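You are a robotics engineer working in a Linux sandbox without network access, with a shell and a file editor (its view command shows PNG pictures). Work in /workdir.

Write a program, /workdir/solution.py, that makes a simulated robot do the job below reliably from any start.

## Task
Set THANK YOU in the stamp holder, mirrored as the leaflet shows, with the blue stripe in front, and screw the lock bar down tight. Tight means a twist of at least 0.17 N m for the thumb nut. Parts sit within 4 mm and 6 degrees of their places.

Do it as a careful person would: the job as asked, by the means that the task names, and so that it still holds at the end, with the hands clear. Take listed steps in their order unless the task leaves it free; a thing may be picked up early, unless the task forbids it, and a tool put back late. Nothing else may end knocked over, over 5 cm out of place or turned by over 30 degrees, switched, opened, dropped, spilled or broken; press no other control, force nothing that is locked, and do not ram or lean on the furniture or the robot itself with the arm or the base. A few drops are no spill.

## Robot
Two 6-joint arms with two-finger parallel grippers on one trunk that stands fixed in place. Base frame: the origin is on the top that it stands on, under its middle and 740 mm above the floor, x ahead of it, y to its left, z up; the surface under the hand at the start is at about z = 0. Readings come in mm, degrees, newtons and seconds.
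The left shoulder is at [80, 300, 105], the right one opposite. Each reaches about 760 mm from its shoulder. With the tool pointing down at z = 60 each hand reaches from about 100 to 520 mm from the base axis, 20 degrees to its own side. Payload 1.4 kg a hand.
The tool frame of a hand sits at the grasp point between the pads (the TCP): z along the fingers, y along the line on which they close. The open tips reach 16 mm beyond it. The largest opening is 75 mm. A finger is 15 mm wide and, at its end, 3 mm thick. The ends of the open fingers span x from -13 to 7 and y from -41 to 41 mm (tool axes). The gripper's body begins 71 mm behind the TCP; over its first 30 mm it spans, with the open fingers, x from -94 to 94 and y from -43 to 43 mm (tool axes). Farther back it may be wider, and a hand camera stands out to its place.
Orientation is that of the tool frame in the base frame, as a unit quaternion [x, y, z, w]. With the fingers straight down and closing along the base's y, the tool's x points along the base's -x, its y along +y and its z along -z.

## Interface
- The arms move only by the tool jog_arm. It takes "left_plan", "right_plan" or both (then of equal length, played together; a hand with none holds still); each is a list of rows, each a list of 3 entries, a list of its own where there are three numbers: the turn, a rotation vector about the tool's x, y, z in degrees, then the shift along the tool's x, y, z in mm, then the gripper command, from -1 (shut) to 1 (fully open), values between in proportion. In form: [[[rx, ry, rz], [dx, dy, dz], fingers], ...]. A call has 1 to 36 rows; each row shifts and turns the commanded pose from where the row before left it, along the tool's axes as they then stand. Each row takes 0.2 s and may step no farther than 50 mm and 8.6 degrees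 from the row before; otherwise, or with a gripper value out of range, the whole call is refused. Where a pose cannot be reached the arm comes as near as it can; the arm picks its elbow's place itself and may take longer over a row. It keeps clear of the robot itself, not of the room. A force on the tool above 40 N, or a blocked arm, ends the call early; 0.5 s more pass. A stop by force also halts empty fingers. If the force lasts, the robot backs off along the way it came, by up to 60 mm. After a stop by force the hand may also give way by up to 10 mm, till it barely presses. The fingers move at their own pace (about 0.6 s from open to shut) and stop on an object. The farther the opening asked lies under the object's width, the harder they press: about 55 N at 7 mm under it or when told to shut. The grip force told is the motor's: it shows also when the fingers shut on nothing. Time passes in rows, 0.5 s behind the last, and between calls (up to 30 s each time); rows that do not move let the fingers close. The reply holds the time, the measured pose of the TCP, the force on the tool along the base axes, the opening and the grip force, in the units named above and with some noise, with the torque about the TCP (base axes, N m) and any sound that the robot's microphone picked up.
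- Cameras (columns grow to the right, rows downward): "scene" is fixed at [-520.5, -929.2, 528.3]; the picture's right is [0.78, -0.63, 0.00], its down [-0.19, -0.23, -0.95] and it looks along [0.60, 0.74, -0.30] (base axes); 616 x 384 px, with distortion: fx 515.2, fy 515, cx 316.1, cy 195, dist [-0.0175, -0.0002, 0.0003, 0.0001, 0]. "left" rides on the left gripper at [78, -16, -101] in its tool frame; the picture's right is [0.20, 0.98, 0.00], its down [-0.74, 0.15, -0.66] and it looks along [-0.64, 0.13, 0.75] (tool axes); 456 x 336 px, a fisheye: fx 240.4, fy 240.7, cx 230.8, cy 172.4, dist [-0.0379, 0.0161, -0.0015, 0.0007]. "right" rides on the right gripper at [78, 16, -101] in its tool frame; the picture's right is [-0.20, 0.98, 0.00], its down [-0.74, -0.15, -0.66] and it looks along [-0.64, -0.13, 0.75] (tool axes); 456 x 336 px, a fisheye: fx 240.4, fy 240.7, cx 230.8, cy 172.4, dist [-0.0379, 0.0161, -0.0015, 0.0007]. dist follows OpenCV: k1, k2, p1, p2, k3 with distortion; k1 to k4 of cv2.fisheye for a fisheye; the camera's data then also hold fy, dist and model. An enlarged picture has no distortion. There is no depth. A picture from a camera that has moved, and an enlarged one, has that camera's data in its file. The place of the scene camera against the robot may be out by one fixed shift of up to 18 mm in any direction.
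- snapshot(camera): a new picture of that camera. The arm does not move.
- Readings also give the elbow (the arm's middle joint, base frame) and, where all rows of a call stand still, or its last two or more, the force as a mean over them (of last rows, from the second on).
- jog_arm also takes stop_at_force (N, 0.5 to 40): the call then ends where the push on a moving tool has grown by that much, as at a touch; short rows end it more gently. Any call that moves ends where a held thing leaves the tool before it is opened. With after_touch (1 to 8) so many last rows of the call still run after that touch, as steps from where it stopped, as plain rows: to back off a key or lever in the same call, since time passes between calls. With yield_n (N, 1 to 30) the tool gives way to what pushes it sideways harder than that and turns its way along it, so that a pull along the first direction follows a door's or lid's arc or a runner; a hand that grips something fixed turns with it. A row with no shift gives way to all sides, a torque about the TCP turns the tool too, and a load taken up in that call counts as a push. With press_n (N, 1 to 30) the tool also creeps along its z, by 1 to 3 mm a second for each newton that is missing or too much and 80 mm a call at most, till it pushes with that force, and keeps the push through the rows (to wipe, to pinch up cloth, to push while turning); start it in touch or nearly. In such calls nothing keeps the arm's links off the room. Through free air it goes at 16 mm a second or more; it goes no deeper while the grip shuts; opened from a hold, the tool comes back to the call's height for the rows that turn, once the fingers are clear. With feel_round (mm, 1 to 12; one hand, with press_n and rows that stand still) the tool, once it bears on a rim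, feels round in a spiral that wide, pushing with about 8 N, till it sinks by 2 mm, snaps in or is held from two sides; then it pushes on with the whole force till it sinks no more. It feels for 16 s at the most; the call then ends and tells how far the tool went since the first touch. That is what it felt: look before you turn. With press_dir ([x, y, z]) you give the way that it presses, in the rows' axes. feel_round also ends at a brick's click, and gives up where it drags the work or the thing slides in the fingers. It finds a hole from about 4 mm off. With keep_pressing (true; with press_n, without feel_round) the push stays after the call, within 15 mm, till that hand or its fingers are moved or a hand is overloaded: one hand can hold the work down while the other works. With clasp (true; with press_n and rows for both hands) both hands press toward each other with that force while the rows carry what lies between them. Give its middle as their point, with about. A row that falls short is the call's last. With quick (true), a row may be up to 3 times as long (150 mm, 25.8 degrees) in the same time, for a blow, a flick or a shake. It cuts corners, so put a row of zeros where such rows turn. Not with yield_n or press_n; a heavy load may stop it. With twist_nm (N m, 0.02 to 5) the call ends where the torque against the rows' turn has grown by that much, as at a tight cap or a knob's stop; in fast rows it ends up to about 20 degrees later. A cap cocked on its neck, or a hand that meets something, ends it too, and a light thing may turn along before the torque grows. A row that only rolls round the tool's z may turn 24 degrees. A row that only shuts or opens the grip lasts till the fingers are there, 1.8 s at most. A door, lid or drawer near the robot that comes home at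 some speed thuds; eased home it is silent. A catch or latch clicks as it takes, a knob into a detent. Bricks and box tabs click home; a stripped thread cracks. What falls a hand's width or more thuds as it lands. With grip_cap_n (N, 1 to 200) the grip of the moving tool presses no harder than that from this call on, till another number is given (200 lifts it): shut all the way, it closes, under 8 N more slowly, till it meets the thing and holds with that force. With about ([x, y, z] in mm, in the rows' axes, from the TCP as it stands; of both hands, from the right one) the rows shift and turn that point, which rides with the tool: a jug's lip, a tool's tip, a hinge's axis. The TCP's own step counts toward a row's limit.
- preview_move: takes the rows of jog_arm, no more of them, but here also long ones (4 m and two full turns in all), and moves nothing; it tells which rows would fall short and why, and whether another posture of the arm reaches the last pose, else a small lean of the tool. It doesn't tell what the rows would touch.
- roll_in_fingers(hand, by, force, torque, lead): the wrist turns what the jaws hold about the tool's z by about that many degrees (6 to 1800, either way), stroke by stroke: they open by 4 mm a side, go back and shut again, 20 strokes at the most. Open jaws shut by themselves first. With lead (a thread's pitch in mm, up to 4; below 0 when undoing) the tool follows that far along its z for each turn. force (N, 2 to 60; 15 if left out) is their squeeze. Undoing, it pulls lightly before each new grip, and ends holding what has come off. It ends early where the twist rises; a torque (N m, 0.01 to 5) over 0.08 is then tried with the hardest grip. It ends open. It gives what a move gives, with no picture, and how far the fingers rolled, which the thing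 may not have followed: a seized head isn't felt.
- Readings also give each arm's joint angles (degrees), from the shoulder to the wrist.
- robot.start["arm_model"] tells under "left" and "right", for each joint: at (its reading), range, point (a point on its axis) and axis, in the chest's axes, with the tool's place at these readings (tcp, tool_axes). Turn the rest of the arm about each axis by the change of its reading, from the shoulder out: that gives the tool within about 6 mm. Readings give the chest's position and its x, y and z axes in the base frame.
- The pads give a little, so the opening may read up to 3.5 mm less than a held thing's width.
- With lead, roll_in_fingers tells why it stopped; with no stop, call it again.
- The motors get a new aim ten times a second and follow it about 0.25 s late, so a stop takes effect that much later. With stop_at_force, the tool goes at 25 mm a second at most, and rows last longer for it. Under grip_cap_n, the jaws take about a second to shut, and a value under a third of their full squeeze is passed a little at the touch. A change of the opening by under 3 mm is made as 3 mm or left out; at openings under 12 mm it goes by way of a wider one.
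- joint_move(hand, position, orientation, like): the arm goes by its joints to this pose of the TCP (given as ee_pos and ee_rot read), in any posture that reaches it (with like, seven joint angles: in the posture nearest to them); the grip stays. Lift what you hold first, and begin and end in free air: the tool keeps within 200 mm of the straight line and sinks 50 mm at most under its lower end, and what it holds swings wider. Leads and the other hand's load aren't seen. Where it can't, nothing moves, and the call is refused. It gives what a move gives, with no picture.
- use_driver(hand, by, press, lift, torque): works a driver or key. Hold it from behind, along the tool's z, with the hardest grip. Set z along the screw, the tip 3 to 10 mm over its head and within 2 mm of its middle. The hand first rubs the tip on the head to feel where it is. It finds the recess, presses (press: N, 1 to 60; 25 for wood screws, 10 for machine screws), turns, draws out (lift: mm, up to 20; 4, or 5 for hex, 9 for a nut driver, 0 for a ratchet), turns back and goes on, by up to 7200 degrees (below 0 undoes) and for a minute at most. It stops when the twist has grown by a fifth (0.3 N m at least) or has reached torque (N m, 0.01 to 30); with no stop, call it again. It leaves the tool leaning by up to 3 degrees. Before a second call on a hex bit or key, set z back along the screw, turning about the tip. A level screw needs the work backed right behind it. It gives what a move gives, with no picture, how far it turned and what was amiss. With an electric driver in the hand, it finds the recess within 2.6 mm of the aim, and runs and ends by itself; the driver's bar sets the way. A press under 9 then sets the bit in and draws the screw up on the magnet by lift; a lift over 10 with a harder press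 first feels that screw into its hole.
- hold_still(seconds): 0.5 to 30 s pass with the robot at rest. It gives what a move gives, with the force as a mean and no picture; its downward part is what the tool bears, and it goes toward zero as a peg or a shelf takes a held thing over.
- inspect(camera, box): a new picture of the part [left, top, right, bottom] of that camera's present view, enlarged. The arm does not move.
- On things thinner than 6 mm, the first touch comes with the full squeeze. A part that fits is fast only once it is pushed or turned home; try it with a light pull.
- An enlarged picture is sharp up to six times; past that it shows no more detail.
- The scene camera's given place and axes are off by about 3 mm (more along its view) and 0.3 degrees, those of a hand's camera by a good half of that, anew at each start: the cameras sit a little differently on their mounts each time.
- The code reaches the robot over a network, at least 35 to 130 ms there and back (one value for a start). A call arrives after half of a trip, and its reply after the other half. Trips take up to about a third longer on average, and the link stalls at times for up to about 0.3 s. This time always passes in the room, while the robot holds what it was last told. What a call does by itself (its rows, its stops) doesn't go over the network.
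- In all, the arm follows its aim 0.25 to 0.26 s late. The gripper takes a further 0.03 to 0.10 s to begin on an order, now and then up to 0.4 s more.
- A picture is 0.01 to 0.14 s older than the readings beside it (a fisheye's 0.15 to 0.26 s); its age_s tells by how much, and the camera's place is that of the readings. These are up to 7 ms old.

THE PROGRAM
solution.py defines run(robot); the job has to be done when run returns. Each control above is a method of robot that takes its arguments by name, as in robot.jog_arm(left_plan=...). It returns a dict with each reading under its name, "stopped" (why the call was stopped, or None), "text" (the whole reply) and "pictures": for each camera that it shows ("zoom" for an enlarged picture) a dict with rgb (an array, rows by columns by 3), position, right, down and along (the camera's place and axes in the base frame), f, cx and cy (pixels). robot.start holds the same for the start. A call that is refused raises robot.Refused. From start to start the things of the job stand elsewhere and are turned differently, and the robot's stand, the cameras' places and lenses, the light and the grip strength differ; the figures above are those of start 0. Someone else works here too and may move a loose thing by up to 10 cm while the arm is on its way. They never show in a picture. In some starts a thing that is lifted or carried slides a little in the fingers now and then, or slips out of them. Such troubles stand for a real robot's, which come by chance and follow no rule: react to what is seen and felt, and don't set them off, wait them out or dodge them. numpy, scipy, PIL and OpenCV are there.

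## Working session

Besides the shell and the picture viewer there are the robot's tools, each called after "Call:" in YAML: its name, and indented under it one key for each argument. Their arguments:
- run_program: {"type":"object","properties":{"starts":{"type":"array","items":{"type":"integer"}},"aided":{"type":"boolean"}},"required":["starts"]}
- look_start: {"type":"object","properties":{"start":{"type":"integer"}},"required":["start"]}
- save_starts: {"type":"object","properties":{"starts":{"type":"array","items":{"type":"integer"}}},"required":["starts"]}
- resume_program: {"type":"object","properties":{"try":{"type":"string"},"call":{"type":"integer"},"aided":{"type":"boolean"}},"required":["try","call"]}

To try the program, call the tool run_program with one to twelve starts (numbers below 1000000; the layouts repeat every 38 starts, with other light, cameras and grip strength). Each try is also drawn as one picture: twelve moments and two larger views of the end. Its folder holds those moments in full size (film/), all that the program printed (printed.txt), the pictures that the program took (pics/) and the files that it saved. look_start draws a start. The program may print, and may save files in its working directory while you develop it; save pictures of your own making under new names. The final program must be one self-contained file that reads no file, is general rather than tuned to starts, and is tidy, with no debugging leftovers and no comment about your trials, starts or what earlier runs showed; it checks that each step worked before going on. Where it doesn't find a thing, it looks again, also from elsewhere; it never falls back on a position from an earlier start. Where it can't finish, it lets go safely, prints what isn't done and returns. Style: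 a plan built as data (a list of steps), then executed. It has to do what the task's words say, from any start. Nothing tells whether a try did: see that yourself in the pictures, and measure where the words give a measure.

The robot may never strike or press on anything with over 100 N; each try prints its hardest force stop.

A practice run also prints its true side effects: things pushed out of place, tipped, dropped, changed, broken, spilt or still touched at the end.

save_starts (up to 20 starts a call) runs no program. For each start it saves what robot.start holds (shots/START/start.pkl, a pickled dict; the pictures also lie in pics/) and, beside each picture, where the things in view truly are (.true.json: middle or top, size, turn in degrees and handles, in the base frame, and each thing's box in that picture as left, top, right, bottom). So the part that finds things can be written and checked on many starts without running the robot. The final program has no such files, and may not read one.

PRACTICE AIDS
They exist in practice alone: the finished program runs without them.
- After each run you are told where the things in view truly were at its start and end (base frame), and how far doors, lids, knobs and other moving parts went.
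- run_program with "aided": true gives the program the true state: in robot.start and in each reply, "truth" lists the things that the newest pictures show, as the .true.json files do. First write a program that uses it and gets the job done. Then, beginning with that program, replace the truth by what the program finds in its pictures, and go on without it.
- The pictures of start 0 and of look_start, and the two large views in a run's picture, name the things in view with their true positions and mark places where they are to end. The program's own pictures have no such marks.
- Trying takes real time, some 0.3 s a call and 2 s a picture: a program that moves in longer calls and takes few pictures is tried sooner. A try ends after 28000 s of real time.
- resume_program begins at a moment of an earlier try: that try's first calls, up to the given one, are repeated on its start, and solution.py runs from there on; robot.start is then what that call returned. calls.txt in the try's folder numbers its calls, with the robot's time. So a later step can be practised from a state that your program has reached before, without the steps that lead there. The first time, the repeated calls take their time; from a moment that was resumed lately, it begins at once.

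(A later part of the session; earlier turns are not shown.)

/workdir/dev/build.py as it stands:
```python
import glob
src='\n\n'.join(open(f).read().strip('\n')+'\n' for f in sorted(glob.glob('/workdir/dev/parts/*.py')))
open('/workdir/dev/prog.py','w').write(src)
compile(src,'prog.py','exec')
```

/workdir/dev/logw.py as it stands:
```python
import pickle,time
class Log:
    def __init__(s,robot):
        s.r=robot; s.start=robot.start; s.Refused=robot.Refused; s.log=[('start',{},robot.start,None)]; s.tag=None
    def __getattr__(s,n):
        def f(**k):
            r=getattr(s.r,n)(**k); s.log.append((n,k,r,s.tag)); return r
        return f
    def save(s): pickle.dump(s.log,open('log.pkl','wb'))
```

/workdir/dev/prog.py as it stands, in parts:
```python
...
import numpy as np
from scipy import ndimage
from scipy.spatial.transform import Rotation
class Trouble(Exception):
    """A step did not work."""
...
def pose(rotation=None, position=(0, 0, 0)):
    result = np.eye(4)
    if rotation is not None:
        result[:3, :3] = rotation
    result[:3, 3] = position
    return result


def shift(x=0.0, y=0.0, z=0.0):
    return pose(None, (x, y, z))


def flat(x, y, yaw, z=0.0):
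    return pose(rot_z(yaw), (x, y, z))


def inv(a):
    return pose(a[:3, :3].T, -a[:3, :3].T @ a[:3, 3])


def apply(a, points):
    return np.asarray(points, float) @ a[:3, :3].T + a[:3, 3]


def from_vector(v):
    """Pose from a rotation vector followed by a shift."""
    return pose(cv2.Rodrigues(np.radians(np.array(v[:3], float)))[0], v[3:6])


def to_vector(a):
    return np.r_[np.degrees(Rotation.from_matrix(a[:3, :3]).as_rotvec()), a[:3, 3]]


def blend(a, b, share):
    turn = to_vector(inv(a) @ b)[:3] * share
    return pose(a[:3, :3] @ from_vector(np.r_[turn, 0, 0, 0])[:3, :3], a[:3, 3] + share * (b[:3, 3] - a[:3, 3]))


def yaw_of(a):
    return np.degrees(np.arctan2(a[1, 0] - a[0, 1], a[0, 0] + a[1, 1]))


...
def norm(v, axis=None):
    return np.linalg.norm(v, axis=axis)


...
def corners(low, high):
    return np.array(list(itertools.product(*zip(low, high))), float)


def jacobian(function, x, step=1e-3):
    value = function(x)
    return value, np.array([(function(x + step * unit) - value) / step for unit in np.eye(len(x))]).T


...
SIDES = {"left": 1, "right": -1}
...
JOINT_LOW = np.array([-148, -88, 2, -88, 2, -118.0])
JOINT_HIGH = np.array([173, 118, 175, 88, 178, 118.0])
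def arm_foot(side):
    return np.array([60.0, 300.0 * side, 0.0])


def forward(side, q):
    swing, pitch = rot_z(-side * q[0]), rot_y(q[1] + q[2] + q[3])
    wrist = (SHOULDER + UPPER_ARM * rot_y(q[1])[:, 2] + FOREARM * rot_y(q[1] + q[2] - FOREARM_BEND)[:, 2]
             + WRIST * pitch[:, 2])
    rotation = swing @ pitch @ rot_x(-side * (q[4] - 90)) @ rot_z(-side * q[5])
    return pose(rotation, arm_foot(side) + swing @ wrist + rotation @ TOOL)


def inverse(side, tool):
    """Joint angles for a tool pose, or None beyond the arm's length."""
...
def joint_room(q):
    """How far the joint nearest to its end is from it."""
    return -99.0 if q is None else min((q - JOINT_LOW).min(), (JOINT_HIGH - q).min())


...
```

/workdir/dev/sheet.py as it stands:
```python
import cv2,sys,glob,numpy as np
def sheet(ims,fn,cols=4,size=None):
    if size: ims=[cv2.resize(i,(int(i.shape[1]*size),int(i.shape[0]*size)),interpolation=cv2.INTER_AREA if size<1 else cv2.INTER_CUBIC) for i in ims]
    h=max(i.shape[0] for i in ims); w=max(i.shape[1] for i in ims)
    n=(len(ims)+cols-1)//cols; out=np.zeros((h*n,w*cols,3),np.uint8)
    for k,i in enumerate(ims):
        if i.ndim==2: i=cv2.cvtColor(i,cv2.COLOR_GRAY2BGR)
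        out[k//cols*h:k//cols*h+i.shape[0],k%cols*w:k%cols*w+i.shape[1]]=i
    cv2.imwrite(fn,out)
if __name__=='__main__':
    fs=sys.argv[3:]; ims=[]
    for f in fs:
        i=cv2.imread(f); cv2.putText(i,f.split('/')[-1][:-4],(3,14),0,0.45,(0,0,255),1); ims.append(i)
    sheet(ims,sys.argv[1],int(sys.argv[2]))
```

View /tmp/a.png

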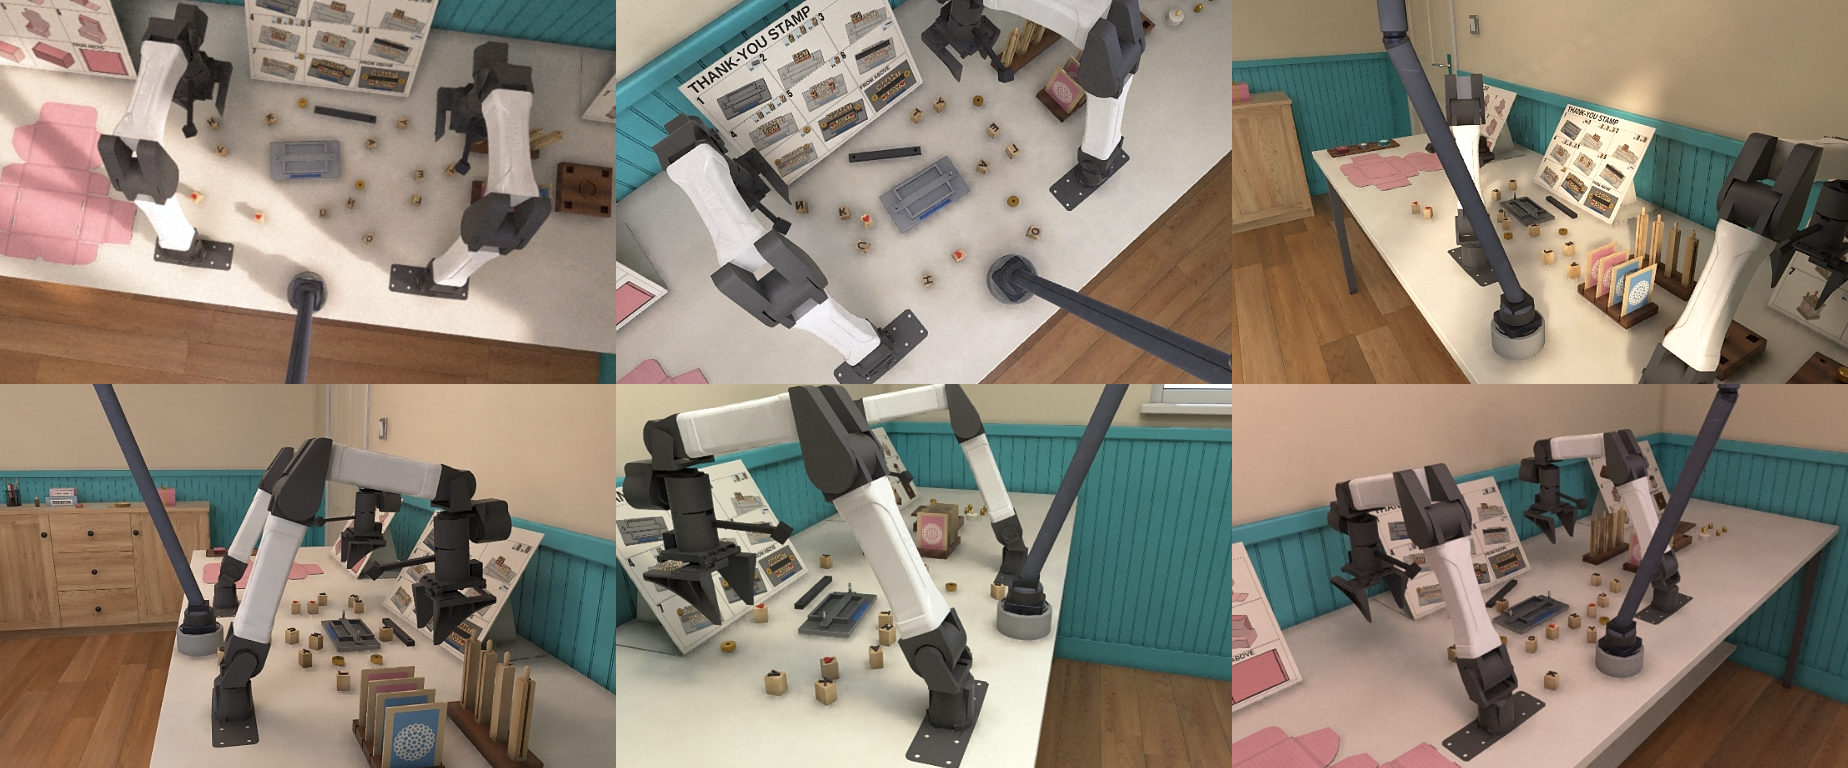

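```bash
cd /workdir && cat > dev/parts/50_calibration.py <<'E'
# ------------------------------------------------------------- calibration

# What sets an arm apart from its readings, with the usual size and spread of each part.
OFFSET, STAND, MOUNT, FLEX, LOCAL = slice(0, 6), slice(6, 12), slice(12, 18), 18, slice(19, 25)
LOCAL_SPREAD = np.array([.12, .08, .08, .12, .12, .12])
ERROR_MEAN = np.r_[0, 1.7, 0, 0, 0, 0, 0, -1.4, 0, 2, 0, -3, np.zeros(6), 1.1, np.zeros(6)]
ERROR_SPREAD = np.r_[1.2, .8, .6, 4, 2, 5, .6, .6, .1, 15, 3, 3, .25, .25, .25, 2, 2, 2, .4, LOCAL_SPREAD]
ERRORS = len(ERROR_MEAN)


def stand_of(side, error):
    return shift(*arm_foot(side)) @ from_vector(error[STAND]) @ shift(*-arm_foot(side))


def joint_error(q, error):
    result = error[OFFSET] + error[LOCAL]
    result[3] += error[FLEX] * np.sin(np.radians(q[1:4].sum()))
    return result


def true_tool(side, q, error):
    return stand_of(side, error) @ forward(side, q + joint_error(q, error))


class Calibration:
    """Kalman filter over the errors of both arms and the holder's place on the table."""

    HOLDER = slice(2 * ERRORS, 2 * ERRORS + 3)

    def __init__(self):
        self.mean = np.r_[ERROR_MEAN, ERROR_MEAN, 0, 0, 0]
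        self.cov = np.diag(np.r_[ERROR_SPREAD, ERROR_SPREAD, 1, 1, 1] ** 2)

    @staticmethod
    def part(side):
        return slice(0, ERRORS) if side > 0 else slice(ERRORS, 2 * ERRORS)

    def error(self, side):
        return self.mean[self.part(side)]

    @property
    def holder(self):
        return flat(*self.mean[self.HOLDER])

    def loosen_holder(self, spread):
        self.cov[self.HOLDER, self.HOLDER] += np.diag(np.array([spread, spread, spread / 2]) ** 2)

    def reset_holder(self, place):
        self.mean[self.HOLDER] = place[0, 3], place[1, 3], yaw_of(place)
        self.loosen_holder(100)

    def moved(self, side, change):
        """What is left of an arm's error changes with its posture."""
        index = np.arange(len(self.mean))[self.part(side)][LOCAL]
        keep = np.exp(-norm(change) / 25 - np.minimum(abs(change), .3))
        self.mean[index] *= keep
        self.cov[index] *= keep[:, None]
        self.cov[:, index] *= keep
        self.cov[index, index] += (1 - keep ** 2) * LOCAL_SPREAD ** 2

    def observe(self, view, sight, gate, is_holder=False):
        """Take in the sight of something that stands on the table; gives its place, or None if it cannot."""
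        mean, cov = self.mean, self.cov
        if not is_holder:
            guess = view.camera(mean) @ sight.pose
            mean = np.r_[mean, guess[:2, 3], yaw_of(guess)]
            cov = block_diag(cov, np.eye(3) * 100 ** 2)
        state = mean
        for _ in range(3):
            miss, slope = jacobian(lambda x: to_vector(inv(view.camera(x) @ sight.pose) @ flat(*x[-3:])), state)
            miss = miss + slope @ (mean - state)
            weight = np.linalg.inv(slope @ cov @ slope.T + sight.cov)
            gain = cov @ slope.T @ weight
            state = mean - gain @ miss
        sight.surprise = np.sqrt(miss @ weight @ miss)
        if sight.surprise > gate:
            return None
        size = len(self.mean)
        cov = (cov - gain @ slope @ cov)[:size, :size]
        self.mean, self.cov = state[:size], (cov + cov.T) / 2
        return flat(*state[-3:])
E
cat > dev/parts/60_arm.py <<'E'
# --------------------------------------------------------------------- arm

DRAG = np.array([.52, .85, .85, .8, .57, .85])        # a moving joint trails its aim by this much
BREAKAWAY = np.array([1., 1.7, 1.1, .9, 1.3, .8])     # a short push below this does not move it
SCATTER = np.array([.12, .3, .2, .15, .12, .15])      # how well a short push can be dosed
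PUSH_GAIN = 0.4
SAG = np.array([0, .2, .2, 0, 0, 0])
BACKLASH = np.array([.22, .05, .02, .06, .12, .07])
ROW_SHIFT, ROW_TURN, CALL_ROWS = 48.0, 8.3, 36
FULL_OPENING = 75.0


class Interrupted(Trouble):
    """The robot ended a move early."""


def row_share(a, b):
    """The step between two poses, as a share of the longest row."""
    step = to_vector(inv(a) @ b)
    return max(norm(step[:3]) / ROW_TURN, norm(step[3:]) / ROW_SHIFT)


class Arm:
    """One arm: where it truly is, moves that allow for its friction, and its camera."""

    def __init__(self, robot, name, calibration):
        self.robot, self.name, self.side, self.calibration = robot, name, SIDES[name], calibration
        self.lens = robot.start["pictures"][name]
        self.q = np.delete(robot.start["arm_model"][name]["at"], 2)
        self.mount = inv(forward(self.side, self.q)) @ camera_pose(self.lens)
        self.lash = np.zeros(6)
        self.breakaway = BREAKAWAY.copy()
        self.aim = None
        self.opening = FULL_OPENING
        self.read(robot.start)

    # Where it is

    def read(self, reply):
        q = np.delete(reply[self.name + "_joint angles"], 2)
        position, slope = jacobian(lambda v: forward(self.side, v)[:3, 3], q)
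        self.note(q + slope.T @ np.linalg.solve(slope @ slope.T + np.eye(3), reply[self.name + "_ee_pos"] - position))
        self.width = reply[self.name + "_gripper_width"]
        self.reply = reply

    def note(self, q):
        change = np.where(abs(q - self.q) > .04, q - self.q, 0)
        self.lash = np.clip(self.lash - change, -BACKLASH, BACKLASH)
        self.calibration.moved(self.side, change)
        self.q = q

    def tool_at(self, q):
        return true_tool(self.side, q, self.calibration.error(self.side))

    @property
    def tool(self):
        return self.tool_at(self.q + self.lash)

    def joints_for(self, tool):
        """The readings at which the tool truly has this pose, or None."""
        error = self.calibration.error(self.side)
        q = inverse(self.side, inv(stand_of(self.side, error)) @ tool)
        return None if q is None else q - joint_error(q, error)

    def room(self, tool):
        return joint_room(self.joints_for(tool))

    # Commands

    def find_aim(self):
        """Make the commanded pose known by commanding the present one."""
        self.aim = forward(self.side, np.clip(self.q - SAG, JOINT_LOW + .5, JOINT_HIGH - .5))
        self.read(self.robot.joint_move(hand=self.name, position=self.aim[:3, 3].tolist(),
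                                        orientation=Rotation.from_matrix(self.aim[:3, :3]).as_quat().tolist()))

    def jog(self, rows, **options):
        grip = float(np.clip(2 * self.opening / FULL_OPENING - 1, -1, 1))
        plan = [[list(map(float, row[:3])), list(map(float, row[3:])), grip] for row in rows]
        self.read(self.robot.jog_arm(**{self.name + "_plan": plan}, **options))
        if self.reply["stopped"]:
            self.aim = None
            raise Interrupted(self.reply["stopped"])

    def send(self, aims, **options):
        """Command these joint angles, one row each."""
        if self.aim is None:
            self.find_aim()
        rows = []
        for q in aims:
            start, end = self.aim, forward(self.side, np.clip(q, JOINT_LOW + .2, JOINT_HIGH - .2))
            count = int(row_share(start, end)) + 1
            for k in range(count):
                rows.append(np.round(to_vector(inv(self.aim) @ blend(start, end, (k + 1) / count)), 1))
                self.aim = self.aim @ from_vector(rows[-1])
        for k in range(0, len(rows), CALL_ROWS):
            self.jog(rows[k:k + CALL_ROWS], **options)

    def follow(self, path, speed=0.8):
        """Pass through these joint angles, leading each joint by its drag."""
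        points = [self.q]
        for q in path:
            start = points[-1]
            length = sum(row_share(forward(self.side, start + (q - start) * k / 4),
                                   forward(self.side, start + (q - start) * (k + 1) / 4)) for k in range(4))
            points += list(np.linspace(start, q, int(length / speed) + 2)[1:])
        aims, lead = [], np.zeros(6)
        for before, q in zip(points, points[1:]):
            lead = np.where(abs(q - before) > .03, np.sign(q - before), lead)
            aims.append(q - SAG + lead * (DRAG + BACKLASH))
        self.send(aims + [aims[-1]] * 2 + [points[-1] - SAG])

    def line_to(self, start, end):
        """Joint angles along a straight line of the tool, or None where it leaves the arm's reach."""
        count = int(2 * row_share(start, end)) + 1
        path = [self.joints_for(blend(start, end, (k + 1) / count)) for k in range(count)]
        return None if min(map(joint_room, path)) < 0 else path

    def slide(self, *poses, speed=0.8):
        lines = [self.line_to(a, b) for a, b in zip((self.tool,) + poses, poses)]
        if None in lines:
            raise Trouble("out of reach")
        self.follow(sum(lines, []), speed)

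    def nudge(self, change):
        """Move joints by a fraction of a degree: a short push beyond their breakaway."""
        way, before = np.sign(change), self.q
        change = np.clip(change + way * (BACKLASH + way * self.lash), -1.2, 1.2)
        rest = before - SAG
        push = way * self.breakaway + change / PUSH_GAIN
        push /= max(1.0, 1.05 * row_share(forward(self.side, rest), forward(self.side, rest + push)))
        self.send([rest, rest + push, rest + change / 2])
        expected = PUSH_GAIN * (abs(push) - self.breakaway)
        short = np.clip(expected - way * (self.q - before), -.3, .3)
        self.breakaway = np.clip(self.breakaway + abs(way) * short * .6, .6 * BREAKAWAY, 1.7 * BREAKAWAY)

    def miss(self, target, held, q=None):
        """Turn and shift from a target to what rides on the tool, in the target's axes."""
        return to_vector(inv(target) @ self.tool_at(self.q + self.lash if q is None else q) @ held)

    def settle(self, target, held, tolerance, rounds=10):
        """Bring what rides on the tool to a target, each time by the joints that do it most surely."""
        for _ in range(rounds):
            miss, slope = jacobian(lambda q: self.miss(target, held, q) / tolerance, self.q + self.lash)
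            if abs(miss).max() < 1:
                return True
            choices = []
            for used in itertools.product((0, 1), repeat=6):
                part = slope * used
                change = -np.linalg.solve(part.T @ part + np.eye(6) * .1, part.T @ miss)
                change = np.clip(self.q + change, JOINT_LOW + 1, JOINT_HIGH - 1) - self.q
                change = np.where(abs(change) > .02, change, 0) * used
                cost = ((miss + part @ change) ** 2).sum() + ((part * SCATTER) ** 2).sum() * .5
                if change.any():
                    choices.append((cost, change))
            if not choices:
                break
            change = min(choices, key=lambda choice: choice[0])[1]
            if abs(change).max() > 1.6:
                self.follow([self.q + change])
            else:
                self.nudge(change)
        return abs(self.miss(target, held) / tolerance).max() < 1

    def grip(self, opening, **options):
        self.opening = opening
        self.jog([np.zeros(6)] * 2, **options)

    # Its camera

    def view_of(self, picture):
        self.note(inverse(self.side, camera_pose(picture) @ inv(self.mount)))
        side, q, mount = self.side, self.q + self.lash, self.mount

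        def camera(state=None):
            error = (self.calibration.mean if state is None else state)[Calibration.part(side)]
            return true_tool(side, q, error) @ mount @ from_vector(error[MOUNT])

        return View(picture, camera, inv(self.camera_on_tool), self.width)

    @property
    def camera_on_tool(self):
        return self.mount @ from_vector(self.calibration.error(self.side)[MOUNT])

    def snapshot(self):
        return self.view_of(self.robot.snapshot(camera=self.name)["pictures"][self.name])

    def zoom_box(self, points, tool=None):
        """The part of the camera's picture that shows these points, or None."""
        local = apply(inv((self.tool if tool is None else tool) @ self.camera_on_tool), points)
        pixels = project(self.lens, local)
        size = np.array(self.lens["rgb"].shape[1::-1])
        low, high = np.clip(pixels.min(0), 0, size), np.clip(pixels.max(0), 0, size)
        if (high - low).min() < 10 or local[:, 2].max() < 0:
            return None
        return [int(v) for v in np.r_[low, high]]

    def zoom(self, points):
        box = self.zoom_box(points)
        if box is None:
            return None
        return self.view_of(self.robot.inspect(camera=self.name, box=box)["pictures"]["zoom"])
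E
cat > dev/parts/20_view.py <<'E'
# ---------------------------------------------------------------- pictures

# A finger along the tool's z: where, its edges in x, and its thickness.
FINGER = [(16, -7, 6, 3), (-10, -19, 8, 8), (-30, -29, 10, 15), (-50, -45, 13, 24), (-72, -94, 18, 34)]
PALM = corners((-94, -75, -100), (20, 75, -68))


def camera_pose(picture):
    axes = np.array([picture["right"], picture["down"], picture["along"]]).T
    return pose(Rotation.from_matrix(axes).as_matrix(), picture["position"])


def project(picture, points):
    """Pixels of points given in the camera's axes."""
    centre = picture["cx"], picture["cy"]
    if picture.get("model") != "fisheye":
        return points[..., :2] / np.maximum(points[..., 2:], 1e-3) * picture["f"] + centre
    radius = np.maximum(norm(points[..., :2], -1), 1e-9)
    angle = np.arctan2(radius, points[..., 2])
    angle = angle * (1 + sum(k * angle ** (2 * i + 2) for i, k in enumerate(picture["dist"])))
    return points[..., :2] * (angle / radius)[..., None] * (picture["f"], picture["fy"]) + centre


def sample(image, pixels, smooth=cv2.INTER_LINEAR):
    grid = pixels.reshape(-1, pixels.shape[-2], 2).astype(np.float32)
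    values = cv2.remap(image, grid, None, smooth, borderMode=cv2.BORDER_REPLICATE)
    return values.reshape(pixels.shape[:-1] + image.shape[2:])


class View:
    """A picture of a hand's camera; camera() gives the best known pose that it was taken from."""

    def __init__(self, picture, camera, tool, width):
        self.picture, self.camera, self.tool, self.width = picture, camera, tool, width
        self.f = picture["f"]
        self.size = np.array(picture["rgb"].shape[1::-1])
        self.log = np.log(cv2.GaussianBlur(picture["rgb"].astype(np.float32), (0, 0), 0.7) + 8)
        self.hand = self.hand_mask(2.5)

    def pixels(self, points):
        return project(self.picture, points)

    def fill(self, mask, points):
        """Mark the outline of a convex body given in the camera's axes."""
        outline = np.clip(self.pixels(points), -5000, 5000).round().astype(np.int32)
        cv2.fillConvexPoly(mask, cv2.convexHull(outline), 1)

    def blank(self):
        return np.zeros(self.size[::-1], np.uint8)

    def hand_mask(self, margin):
        mask = self.blank()
        for side, sections in itertools.product((-1, 1), zip(FINGER, FINGER[1:])):
            self.fill(mask, apply(self.tool, [[x, side * (self.width / 2 + y), z + margin]
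                                              for z, back, front, thick in sections
                                              for x in (back - margin, front + margin)
                                              for y in (-margin, thick + margin)]))
        self.fill(mask, apply(self.tool, PALM))
        return mask

    def shows(self, pixels):
        index = np.clip(pixels.round().astype(int), 0, self.size - 1)
        return (pixels > 2).all(-1) & (pixels < self.size - 3).all(-1) & (self.hand[index[..., 1], index[..., 0]] == 0)
E
sed -i 's/^from scipy import ndimage$/from scipy import ndimage\nfrom scipy.linalg import block_diag/' dev/parts/10_geometry.py
python dev/build.py && python - <<'E'
import sys; sys.path.insert(0,'dev')
from prog import *
import pickle
np.set_printoptions(precision=2,suppress=True)
class R: start=pickle.load(open('shots/0/start.pkl','rb'))
for n in SIDES:
  a=Arm(R,n,Calibration())
  for q in ([0,0,92,84,90+35,90],[0,0,92,84,90-35,90],[0,0,92,84,90+35,-90],[0,0,92,84,90-35,-90],[0,-15,105,84,90-35,90],[0,-15,105,84,90+35,-90]):
    T=forward(a.side,np.array(q,float)); C=T@a.mount
    print(n,q,'tcp',T[:3,3],'cam',C[:3,3],'axis',C[:3,2],'up',-C[:3,1])
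E
```

```text
left [0, 0, 92, 84, 125, 90] tcp [343.38 359.4  185.44] cam [356.89 237.02 224.82] axis [-0.11  0.96 -0.26] up [ 0.22 -0.23 -0.95]
left [0, 0, 92, 84, 55, 90] tcp [339.86 168.51 235.79] cam [347.1  162.68 364.72] axis [-0.06  0.09 -0.99] up [ 0.16 -0.98 -0.1 ]
left [0, 0, 92, 84, 125, -90] tcp [339.86 431.49 235.79] cam [314.73 437.32 362.46] axis [ 0.2  -0.09 -0.98] up [-0.14  0.98 -0.12]
left [0, 0, 92, 84, 55, -90] tcp [343.38 240.6  185.44] cam [324.52 362.98 222.55] axis [ 0.15 -0.96 -0.24] up [-0.08  0.23 -0.97]
left [0, -15, 105, 84, 55, 90] tcp [276.02 168.51 235.95] cam [278.76 162.68 365.05] axis [-0.03  0.09 -1.  ] up [ 0.16 -0.98 -0.1 ]
left [0, -15, 105, 84, 125, -90] tcp [276.02 431.49 235.95] cam [246.49 437.32 361.66] axis [ 0.23 -0.09 -0.97] up [-0.14  0.98 -0.13]
right [0, 0, 92, 84, 125, 90] tcp [ 343.38 -359.4   185.44] cam [ 356.25 -237.89  225.41] axis [-0.12 -0.96 -0.26] up [ 0.22  0.23 -0.95]
right [0, 0, 92, 84, 55, 90] tcp [ 339.86 -168.51  235.79] cam [ 346.56 -163.59  364.08] axis [-0.06 -0.09 -0.99] up [ 0.16  0.98 -0.1 ]
right [0, 0, 92, 84, 125, -90] tcp [ 339.86 -431.49  235.79] cam [ 315.36 -436.41  361.9 ] axis [ 0.2   0.09 -0.97] up [-0.15 -0.98 -0.13]
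right [0, 0, 92, 84, 55, -90] tcp [ 343.38 -240.6   185.44] cam [ 325.06 -362.11  223.23] axis [ 0.15  0.96 -0.24] up [-0.09 -0.23 -0.97]
right [0, -15, 105, 84, 55, 90] tcp [ 276.02 -168.51  235.95] cam [ 278.24 -163.59  364.39] axis [-0.03 -0.09 -1.  ] up [ 0.17  0.98 -0.1 ]
right [0, -15, 105, 84, 125, -90] tcp [ 276.02 -431.49  235.95] cam [ 247.14 -436.41  361.12] axis [ 0.24  0.09 -0.97] up [-0.14 -0.98 -0.13]
```

```bash
cd /workdir && cat > solution.py <<'E'
import sys; sys.path.insert(0,'/workdir/dev')
from prog import *
from logw import Log
def run(robot):
    robot=Log(robot); cal=Calibration(); arms=[Arm(robot,n,cal) for n in SIDES]
    IN=lambda a:np.array([a,-5,97,84,55,90.]); OUT=lambda a:np.array([a,-5,97,84,125,-90.]); MID=lambda a:np.array([a,-5,90,84,90,0.])
    for a in arms:
        a.opening=0
        a.follow([np.r_[a.q[0],a.q[1]-15,a.q[2]+2,84,90,0],MID(a.q[0]),OUT(-45)])
    for a in arms:
        for k,path in enumerate([[OUT(-35)],[OUT(0)],[OUT(35)],[MID(35),IN(35)],[IN(0)],[IN(-35)]]):
            a.follow(path); robot.tag=dict(h=a.name,k=k,q=a.q.copy(),lash=a.lash.copy(),w=a.width); v=a.snapshot()
            print(a.name,np.round(a.q-path[-1],2),a.reply['clock'])
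            C=v.camera()
            for y in(-190,30):
                for x in(-220,0,220):
                    a.zoom(apply(C,corners((x-125,y-125,340),(x+125,y+125,340))))
        a.follow([MID(-40),OUT(-45)])
    robot.save()
E
```

```text
(no output)
```

Call:
run_program:
  starts: [2,28]
  aided: true

```text
start 2: the program ran to its end; ended at 68 s after 102 calls; force stops 0; side effects: none; picture: runs/014_start2/film.png
truly, at the start (base frame, mm): stamp holder middle [331.0, 49.0, 21.0], turned -81.0 degrees; letter t block middle [348.0, -326.0, 17.0], turned 63.0 degrees; letter h block middle [395.0, 299.0, 17.0], turned 131.0 degrees; letter a block middle [392.0, -115.0, 17.0], turned -168.0 degrees; letter n block middle [233.0, -80.0, 17.0], turned -108.0 degrees; letter k block middle [424.0, 151.0, 17.0], turned 38.0 degrees; heart block middle [168.0, 145.0, 17.0], turned -86.0 degrees; letter y block middle [455.0, -190.0, 17.0], turned 177.0 degrees; letter o block middle [149.0, -134.0, 17.0], turned 48.0 degrees; letter u block middle [197.0, -13.0, 17.0], turned -86.0 degrees; heart block middle [200.0, 311.0, 17.0], turned 57.0 degrees; lock bar middle [464.0, -40.0, 6.0], turned 87.0 degrees; thumb nut middle [481.0, 75.0, 7.0], turned 62.0 degrees; thumb nut middle [282.0, -99.0, 7.0], turned 132.0 degrees; lantern post middle [435.0, -383.0, 80.0], turned 90.0 degrees; letter v block middle [325.0, 265.0, 17.0], turned -89.0 degrees
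truly, at the end (base frame, mm): stamp holder middle [331.0, 49.0, 21.0], turned -81.0 degrees; letter t block middle [348.0, -326.0, 17.0], turned 63.0 degrees; letter h block middle [395.0, 299.0, 17.0], turned 131.0 degrees; letter a block middle [392.0, -115.0, 17.0], turned -168.0 degrees; letter n block middle [233.0, -80.0, 17.0], turned -108.0 degrees; letter k block middle [424.0, 151.0, 17.0], turned 38.0 degrees; heart block middle [168.0, 145.0, 17.0], turned -86.0 degrees; letter y block middle [455.0, -190.0, 17.0], turned 177.0 degrees; letter o block middle [149.0, -134.0, 17.0], turned 48.0 degrees; letter u block middle [197.0, -13.0, 17.0], turned -86.0 degrees; heart block middle [200.0, 311.0, 17.0], turned 57.0 degrees; lock bar middle [464.0, -40.0, 6.0], turned 87.0 degrees; thumb nut middle [481.0, 75.0, 7.0], turned 62.0 degrees; thumb nut middle [282.0, -99.0, 7.0], turned 132.0 degrees; doily panel middle [285.0, -525.0, 59.0], turned 0.0 degrees; pink mailer right outer wall middle [112.0, 565.0, 2.0], turned to -0.0 degrees (shut 90.0, open 0.0)
truly, parts that move: pink mailer right outer wall turns from 90 (shut) to 0 (open) degrees: -0 at the start, -0 to -0 on the way, -0 at the end; pink mailer right back ear turns from 90 (shut) to 0 (open) degrees: 0 at the start, 0 to 0 on the way, 0 at the end
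left [ 0.28  0.17  0.37 -0.22 -0.43  0.34] 11.8
left [ 0.31  0.14  0.43  0.13 -0.28  0.02] 14.7
left [-0.04  0.22 -0.03  0.19 -0.37  0.36] 17.6
left [ 0.18 -0.2  -0.42 -0.45  0.6  -0.16] 25.5
left [ 0.15  0.17 -0.24  0.11  0.29 -0.23] 28.4
left [ 0.32 -0.11  0.93  0.13  0.25  0.8 ] 31.2
right [ 0.44  0.66 -0.65 -0.13 -0.24  0.56] 40.5
right [ 0.52 -0.17 -0.21 -0.45 -0.15 -0.66] 43.4
right [ 0.06 -0.59  0.87 -0.28 -0.73  0.24] 46.2
right [ 0.23  0.61 -0.65  0.5   0.34 -0.26] 54.2
right [-0.04 -0.17 -0.12 -0.72  0.38  0.88] 57.4
right [-0.15 -0.62  0.4  -0.18  0.34 -0.21] 60.2

start 28: the program ran to its end; ended at 70 s after 102 calls; force stops 0; side effects: none; picture: runs/014_start28/film.png
truly, at the start (base frame, mm): stamp holder middle [321.0, 482.0, 21.0], turned 85.0 degrees; letter t block middle [218.0, 424.0, 17.0], turned 149.0 degrees; letter h block middle [385.0, 669.0, 17.0], turned 44.0 degrees; letter a block middle [223.0, 118.0, 17.0], turned 91.0 degrees; letter n block middle [217.0, 701.0, 17.0], turned -7.0 degrees; letter k block middle [188.0, 655.0, 17.0], turned 73.0 degrees; heart block middle [46.0, 678.0, 17.0], turned -106.0 degrees; letter y block middle [259.0, 342.0, 17.0], turned -92.0 degrees; letter o block middle [231.0, 476.0, 17.0], turned 143.0 degrees; letter u block middle [296.0, 625.0, 17.0], turned 16.0 degrees; heart block middle [63.0, 620.0, 17.0], turned -37.0 degrees; lock bar middle [426.0, 445.0, 6.0], turned -96.0 degrees; thumb nut middle [192.0, 368.0, 7.0], turned 49.0 degrees; thumb nut middle [328.0, 302.0, 7.0], turned 8.0 degrees; letter v block middle [275.0, 715.0, 17.0], turned -89.0 degrees; lantern post middle [385.0, -77.0, 80.0], turned -90.0 degrees
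truly, at the end (base frame, mm): stamp holder middle [321.0, 482.0, 21.0], turned 85.0 degrees; letter t block middle [218.0, 424.0, 17.0], turned 149.0 degrees; letter h block middle [385.0, 669.0, 17.0], turned 44.0 degrees; letter a block middle [223.0, 118.0, 17.0], turned 91.0 degrees; heart block middle [46.0, 678.0, 17.0], turned -106.0 degrees; letter y block middle [259.0, 342.0, 17.0], turned -92.0 degrees; letter o block middle [231.0, 476.0, 17.0], turned 143.0 degrees; letter u block middle [296.0, 625.0, 17.0], turned 16.0 degrees; heart block middle [63.0, 620.0, 17.0], turned -37.0 degrees; lock bar middle [426.0, 445.0, 6.0], turned -96.0 degrees; thumb nut middle [192.0, 368.0, 7.0], turned 49.0 degrees; thumb nut middle [328.0, 302.0, 7.0], turned 8.0 degrees; letter l block middle [210.0, 205.0, 17.0], turned -97.0 degrees; pink mailer right inner wall middle [62.0, 946.0, 2.0], turned to 0.0 degrees (shut 90.0, open 0.0)
truly, parts that move: pink mailer right inner wall turns from 90 (shut) to 0 (open) degrees: 0 at the start, 0 to 0 on the way, 0 at the end
left [ 0.3   0.19 -0.01 -0.14 -0.36 -0.28] 14.8
left [-0.27 -0.25 -0.07 -0.71 -0.42 -0.24] 17.6
left [ 0.46  0.65  0.42  0.15 -0.37  0.69] 20.4
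left [ 0.1  -0.33 -0.58  0.76  0.63  0.01] 28.2
left [-0.22  0.29  0.1  -0.63  0.3   0.38] 31.0
left [ 0.17 -0.99  0.67  0.01  0.28  0.04] 33.9
right [ 0.08 -0.05  0.08 -0.25 -0.38 -0.1 ] 43.0
right [-0.3  -0.18 -0.14  0.6  -0.41  0.4 ] 45.8
right [-0.04  0.79 -0.71 -0.03 -0.41 -0.16] 48.6
right [ 0.37 -0.53 -0.19 -0.9   0.82  0.38] 56.4
right [ 0.56 -0.29  0.45  0.03  0.46 -0.12] 59.2
right [ 0.    0.61 -0.46  0.36  0.44 -0.45] 62.0
```

```bash
cd /workdir && python dev/sheet.py /tmp/a.png 4 $(ls runs/014_start2/pics/*_left.png runs/014_start2/pics/*_right.png | grep -v 000_) && ls runs/014_start2/pics/*zoom.png | sed -n 25,30p | xargs python dev/sheet.py /tmp/b.png 3; du -sh runs/014_start2; df -h . | tail -1
```

```text
74M	runs/014_start2
/dev/vda        252G  2.5G   79G   3% /
```

View /tmp/a.png

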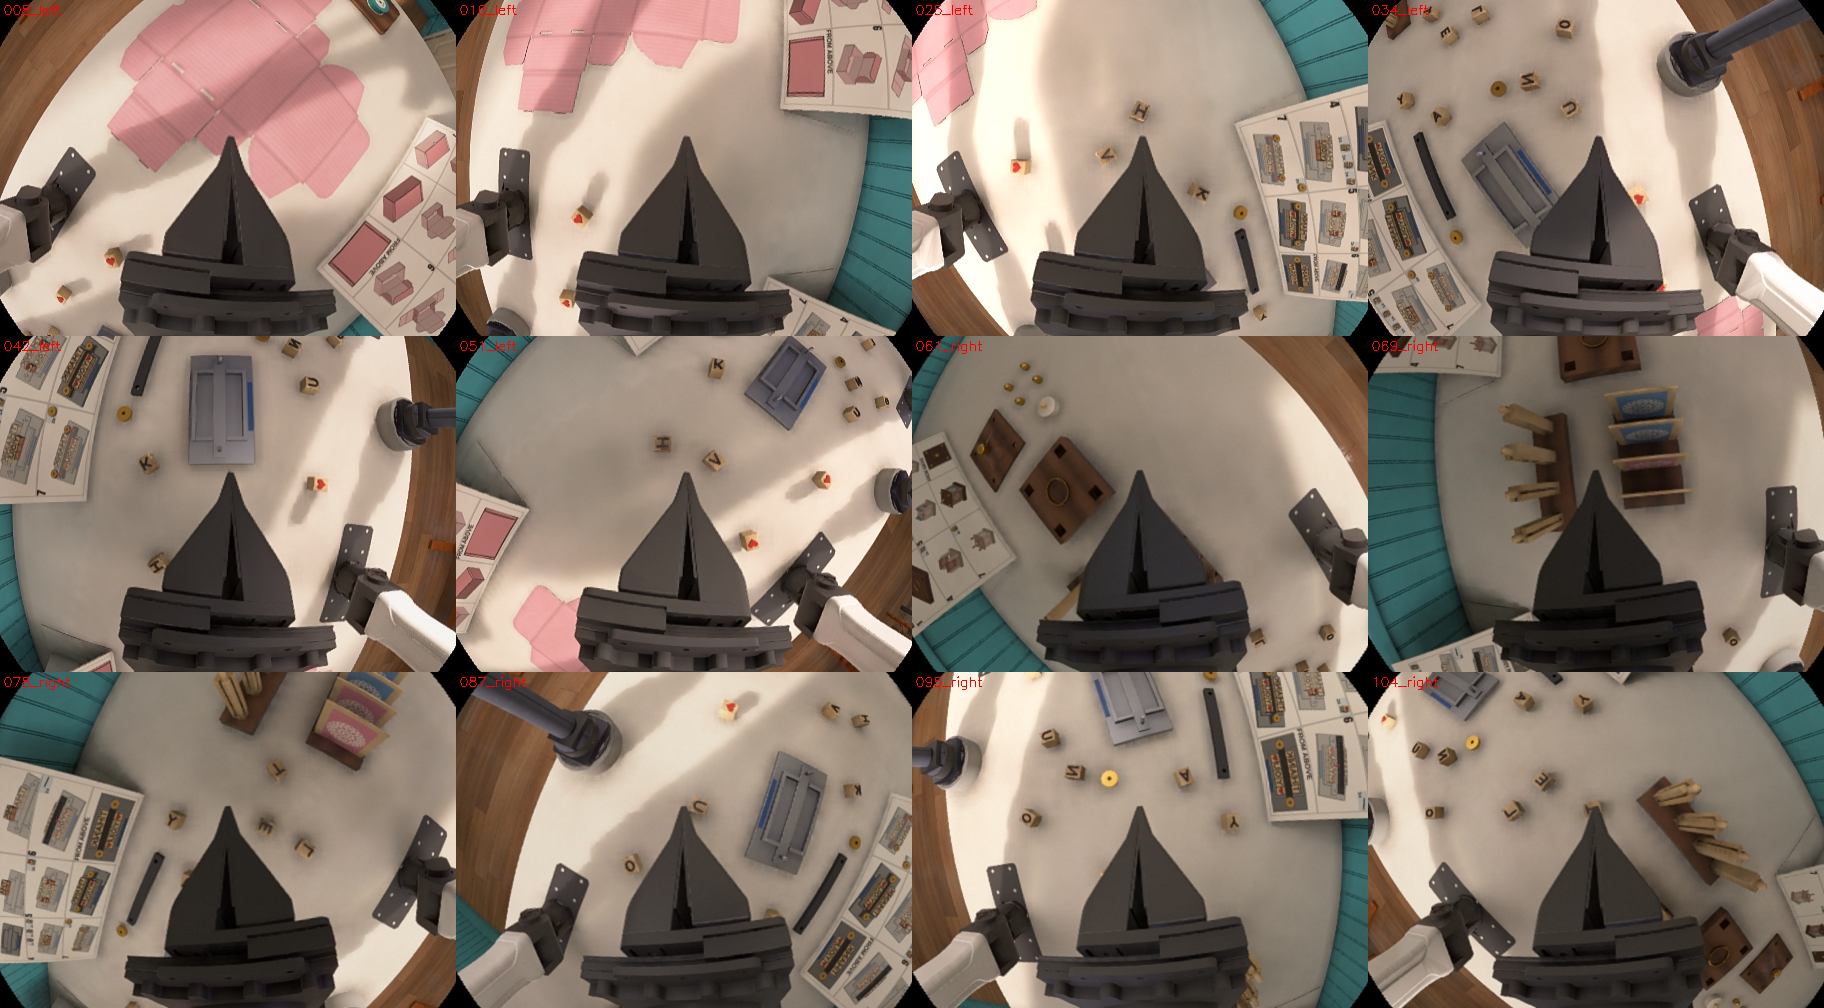

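View /tmp/b.png

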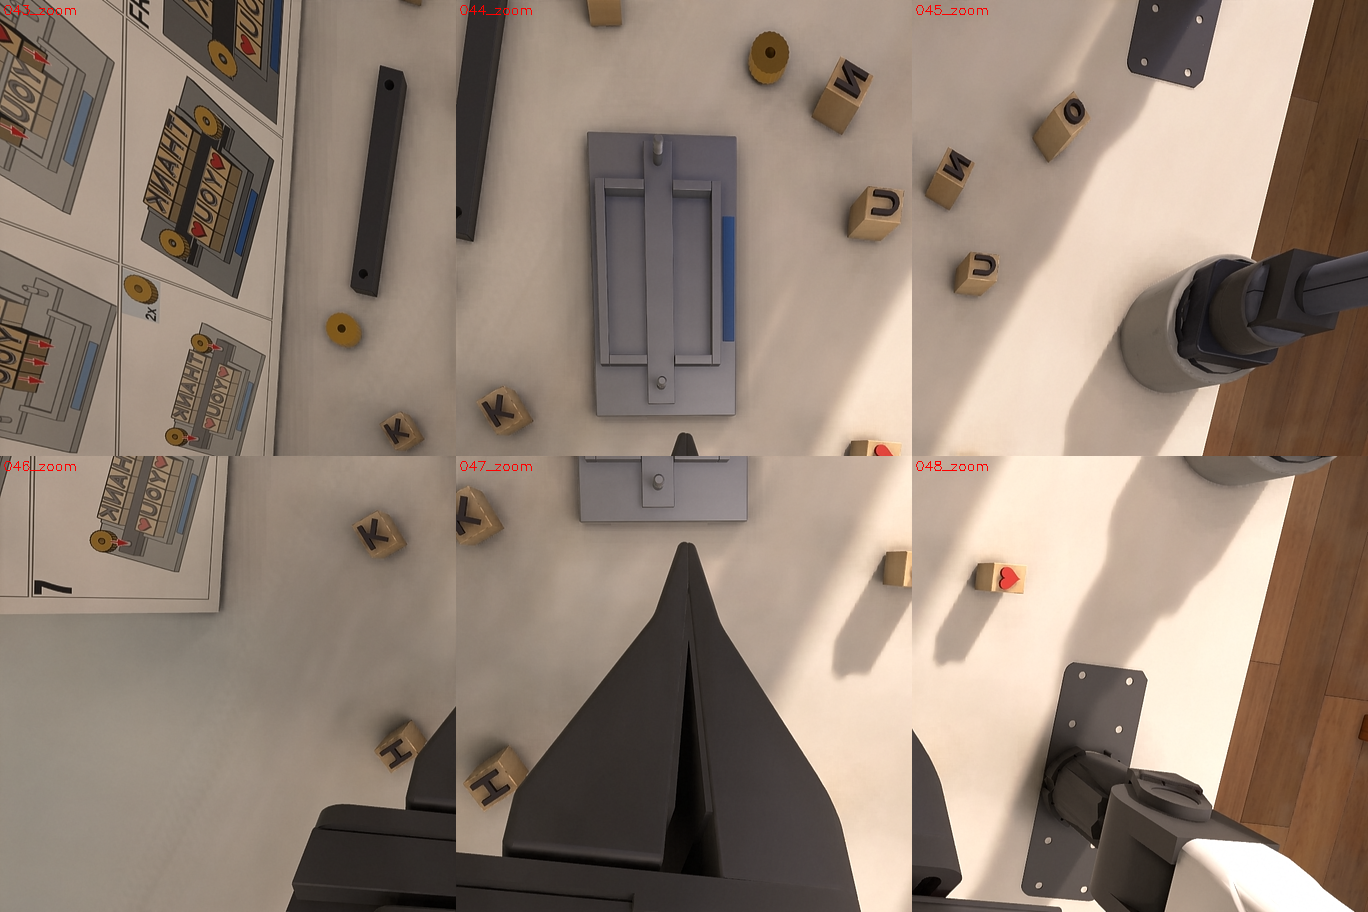

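```bash
cd /workdir && sed -i '/print(a.name/d' solution.py
```

```text
(no output)
```

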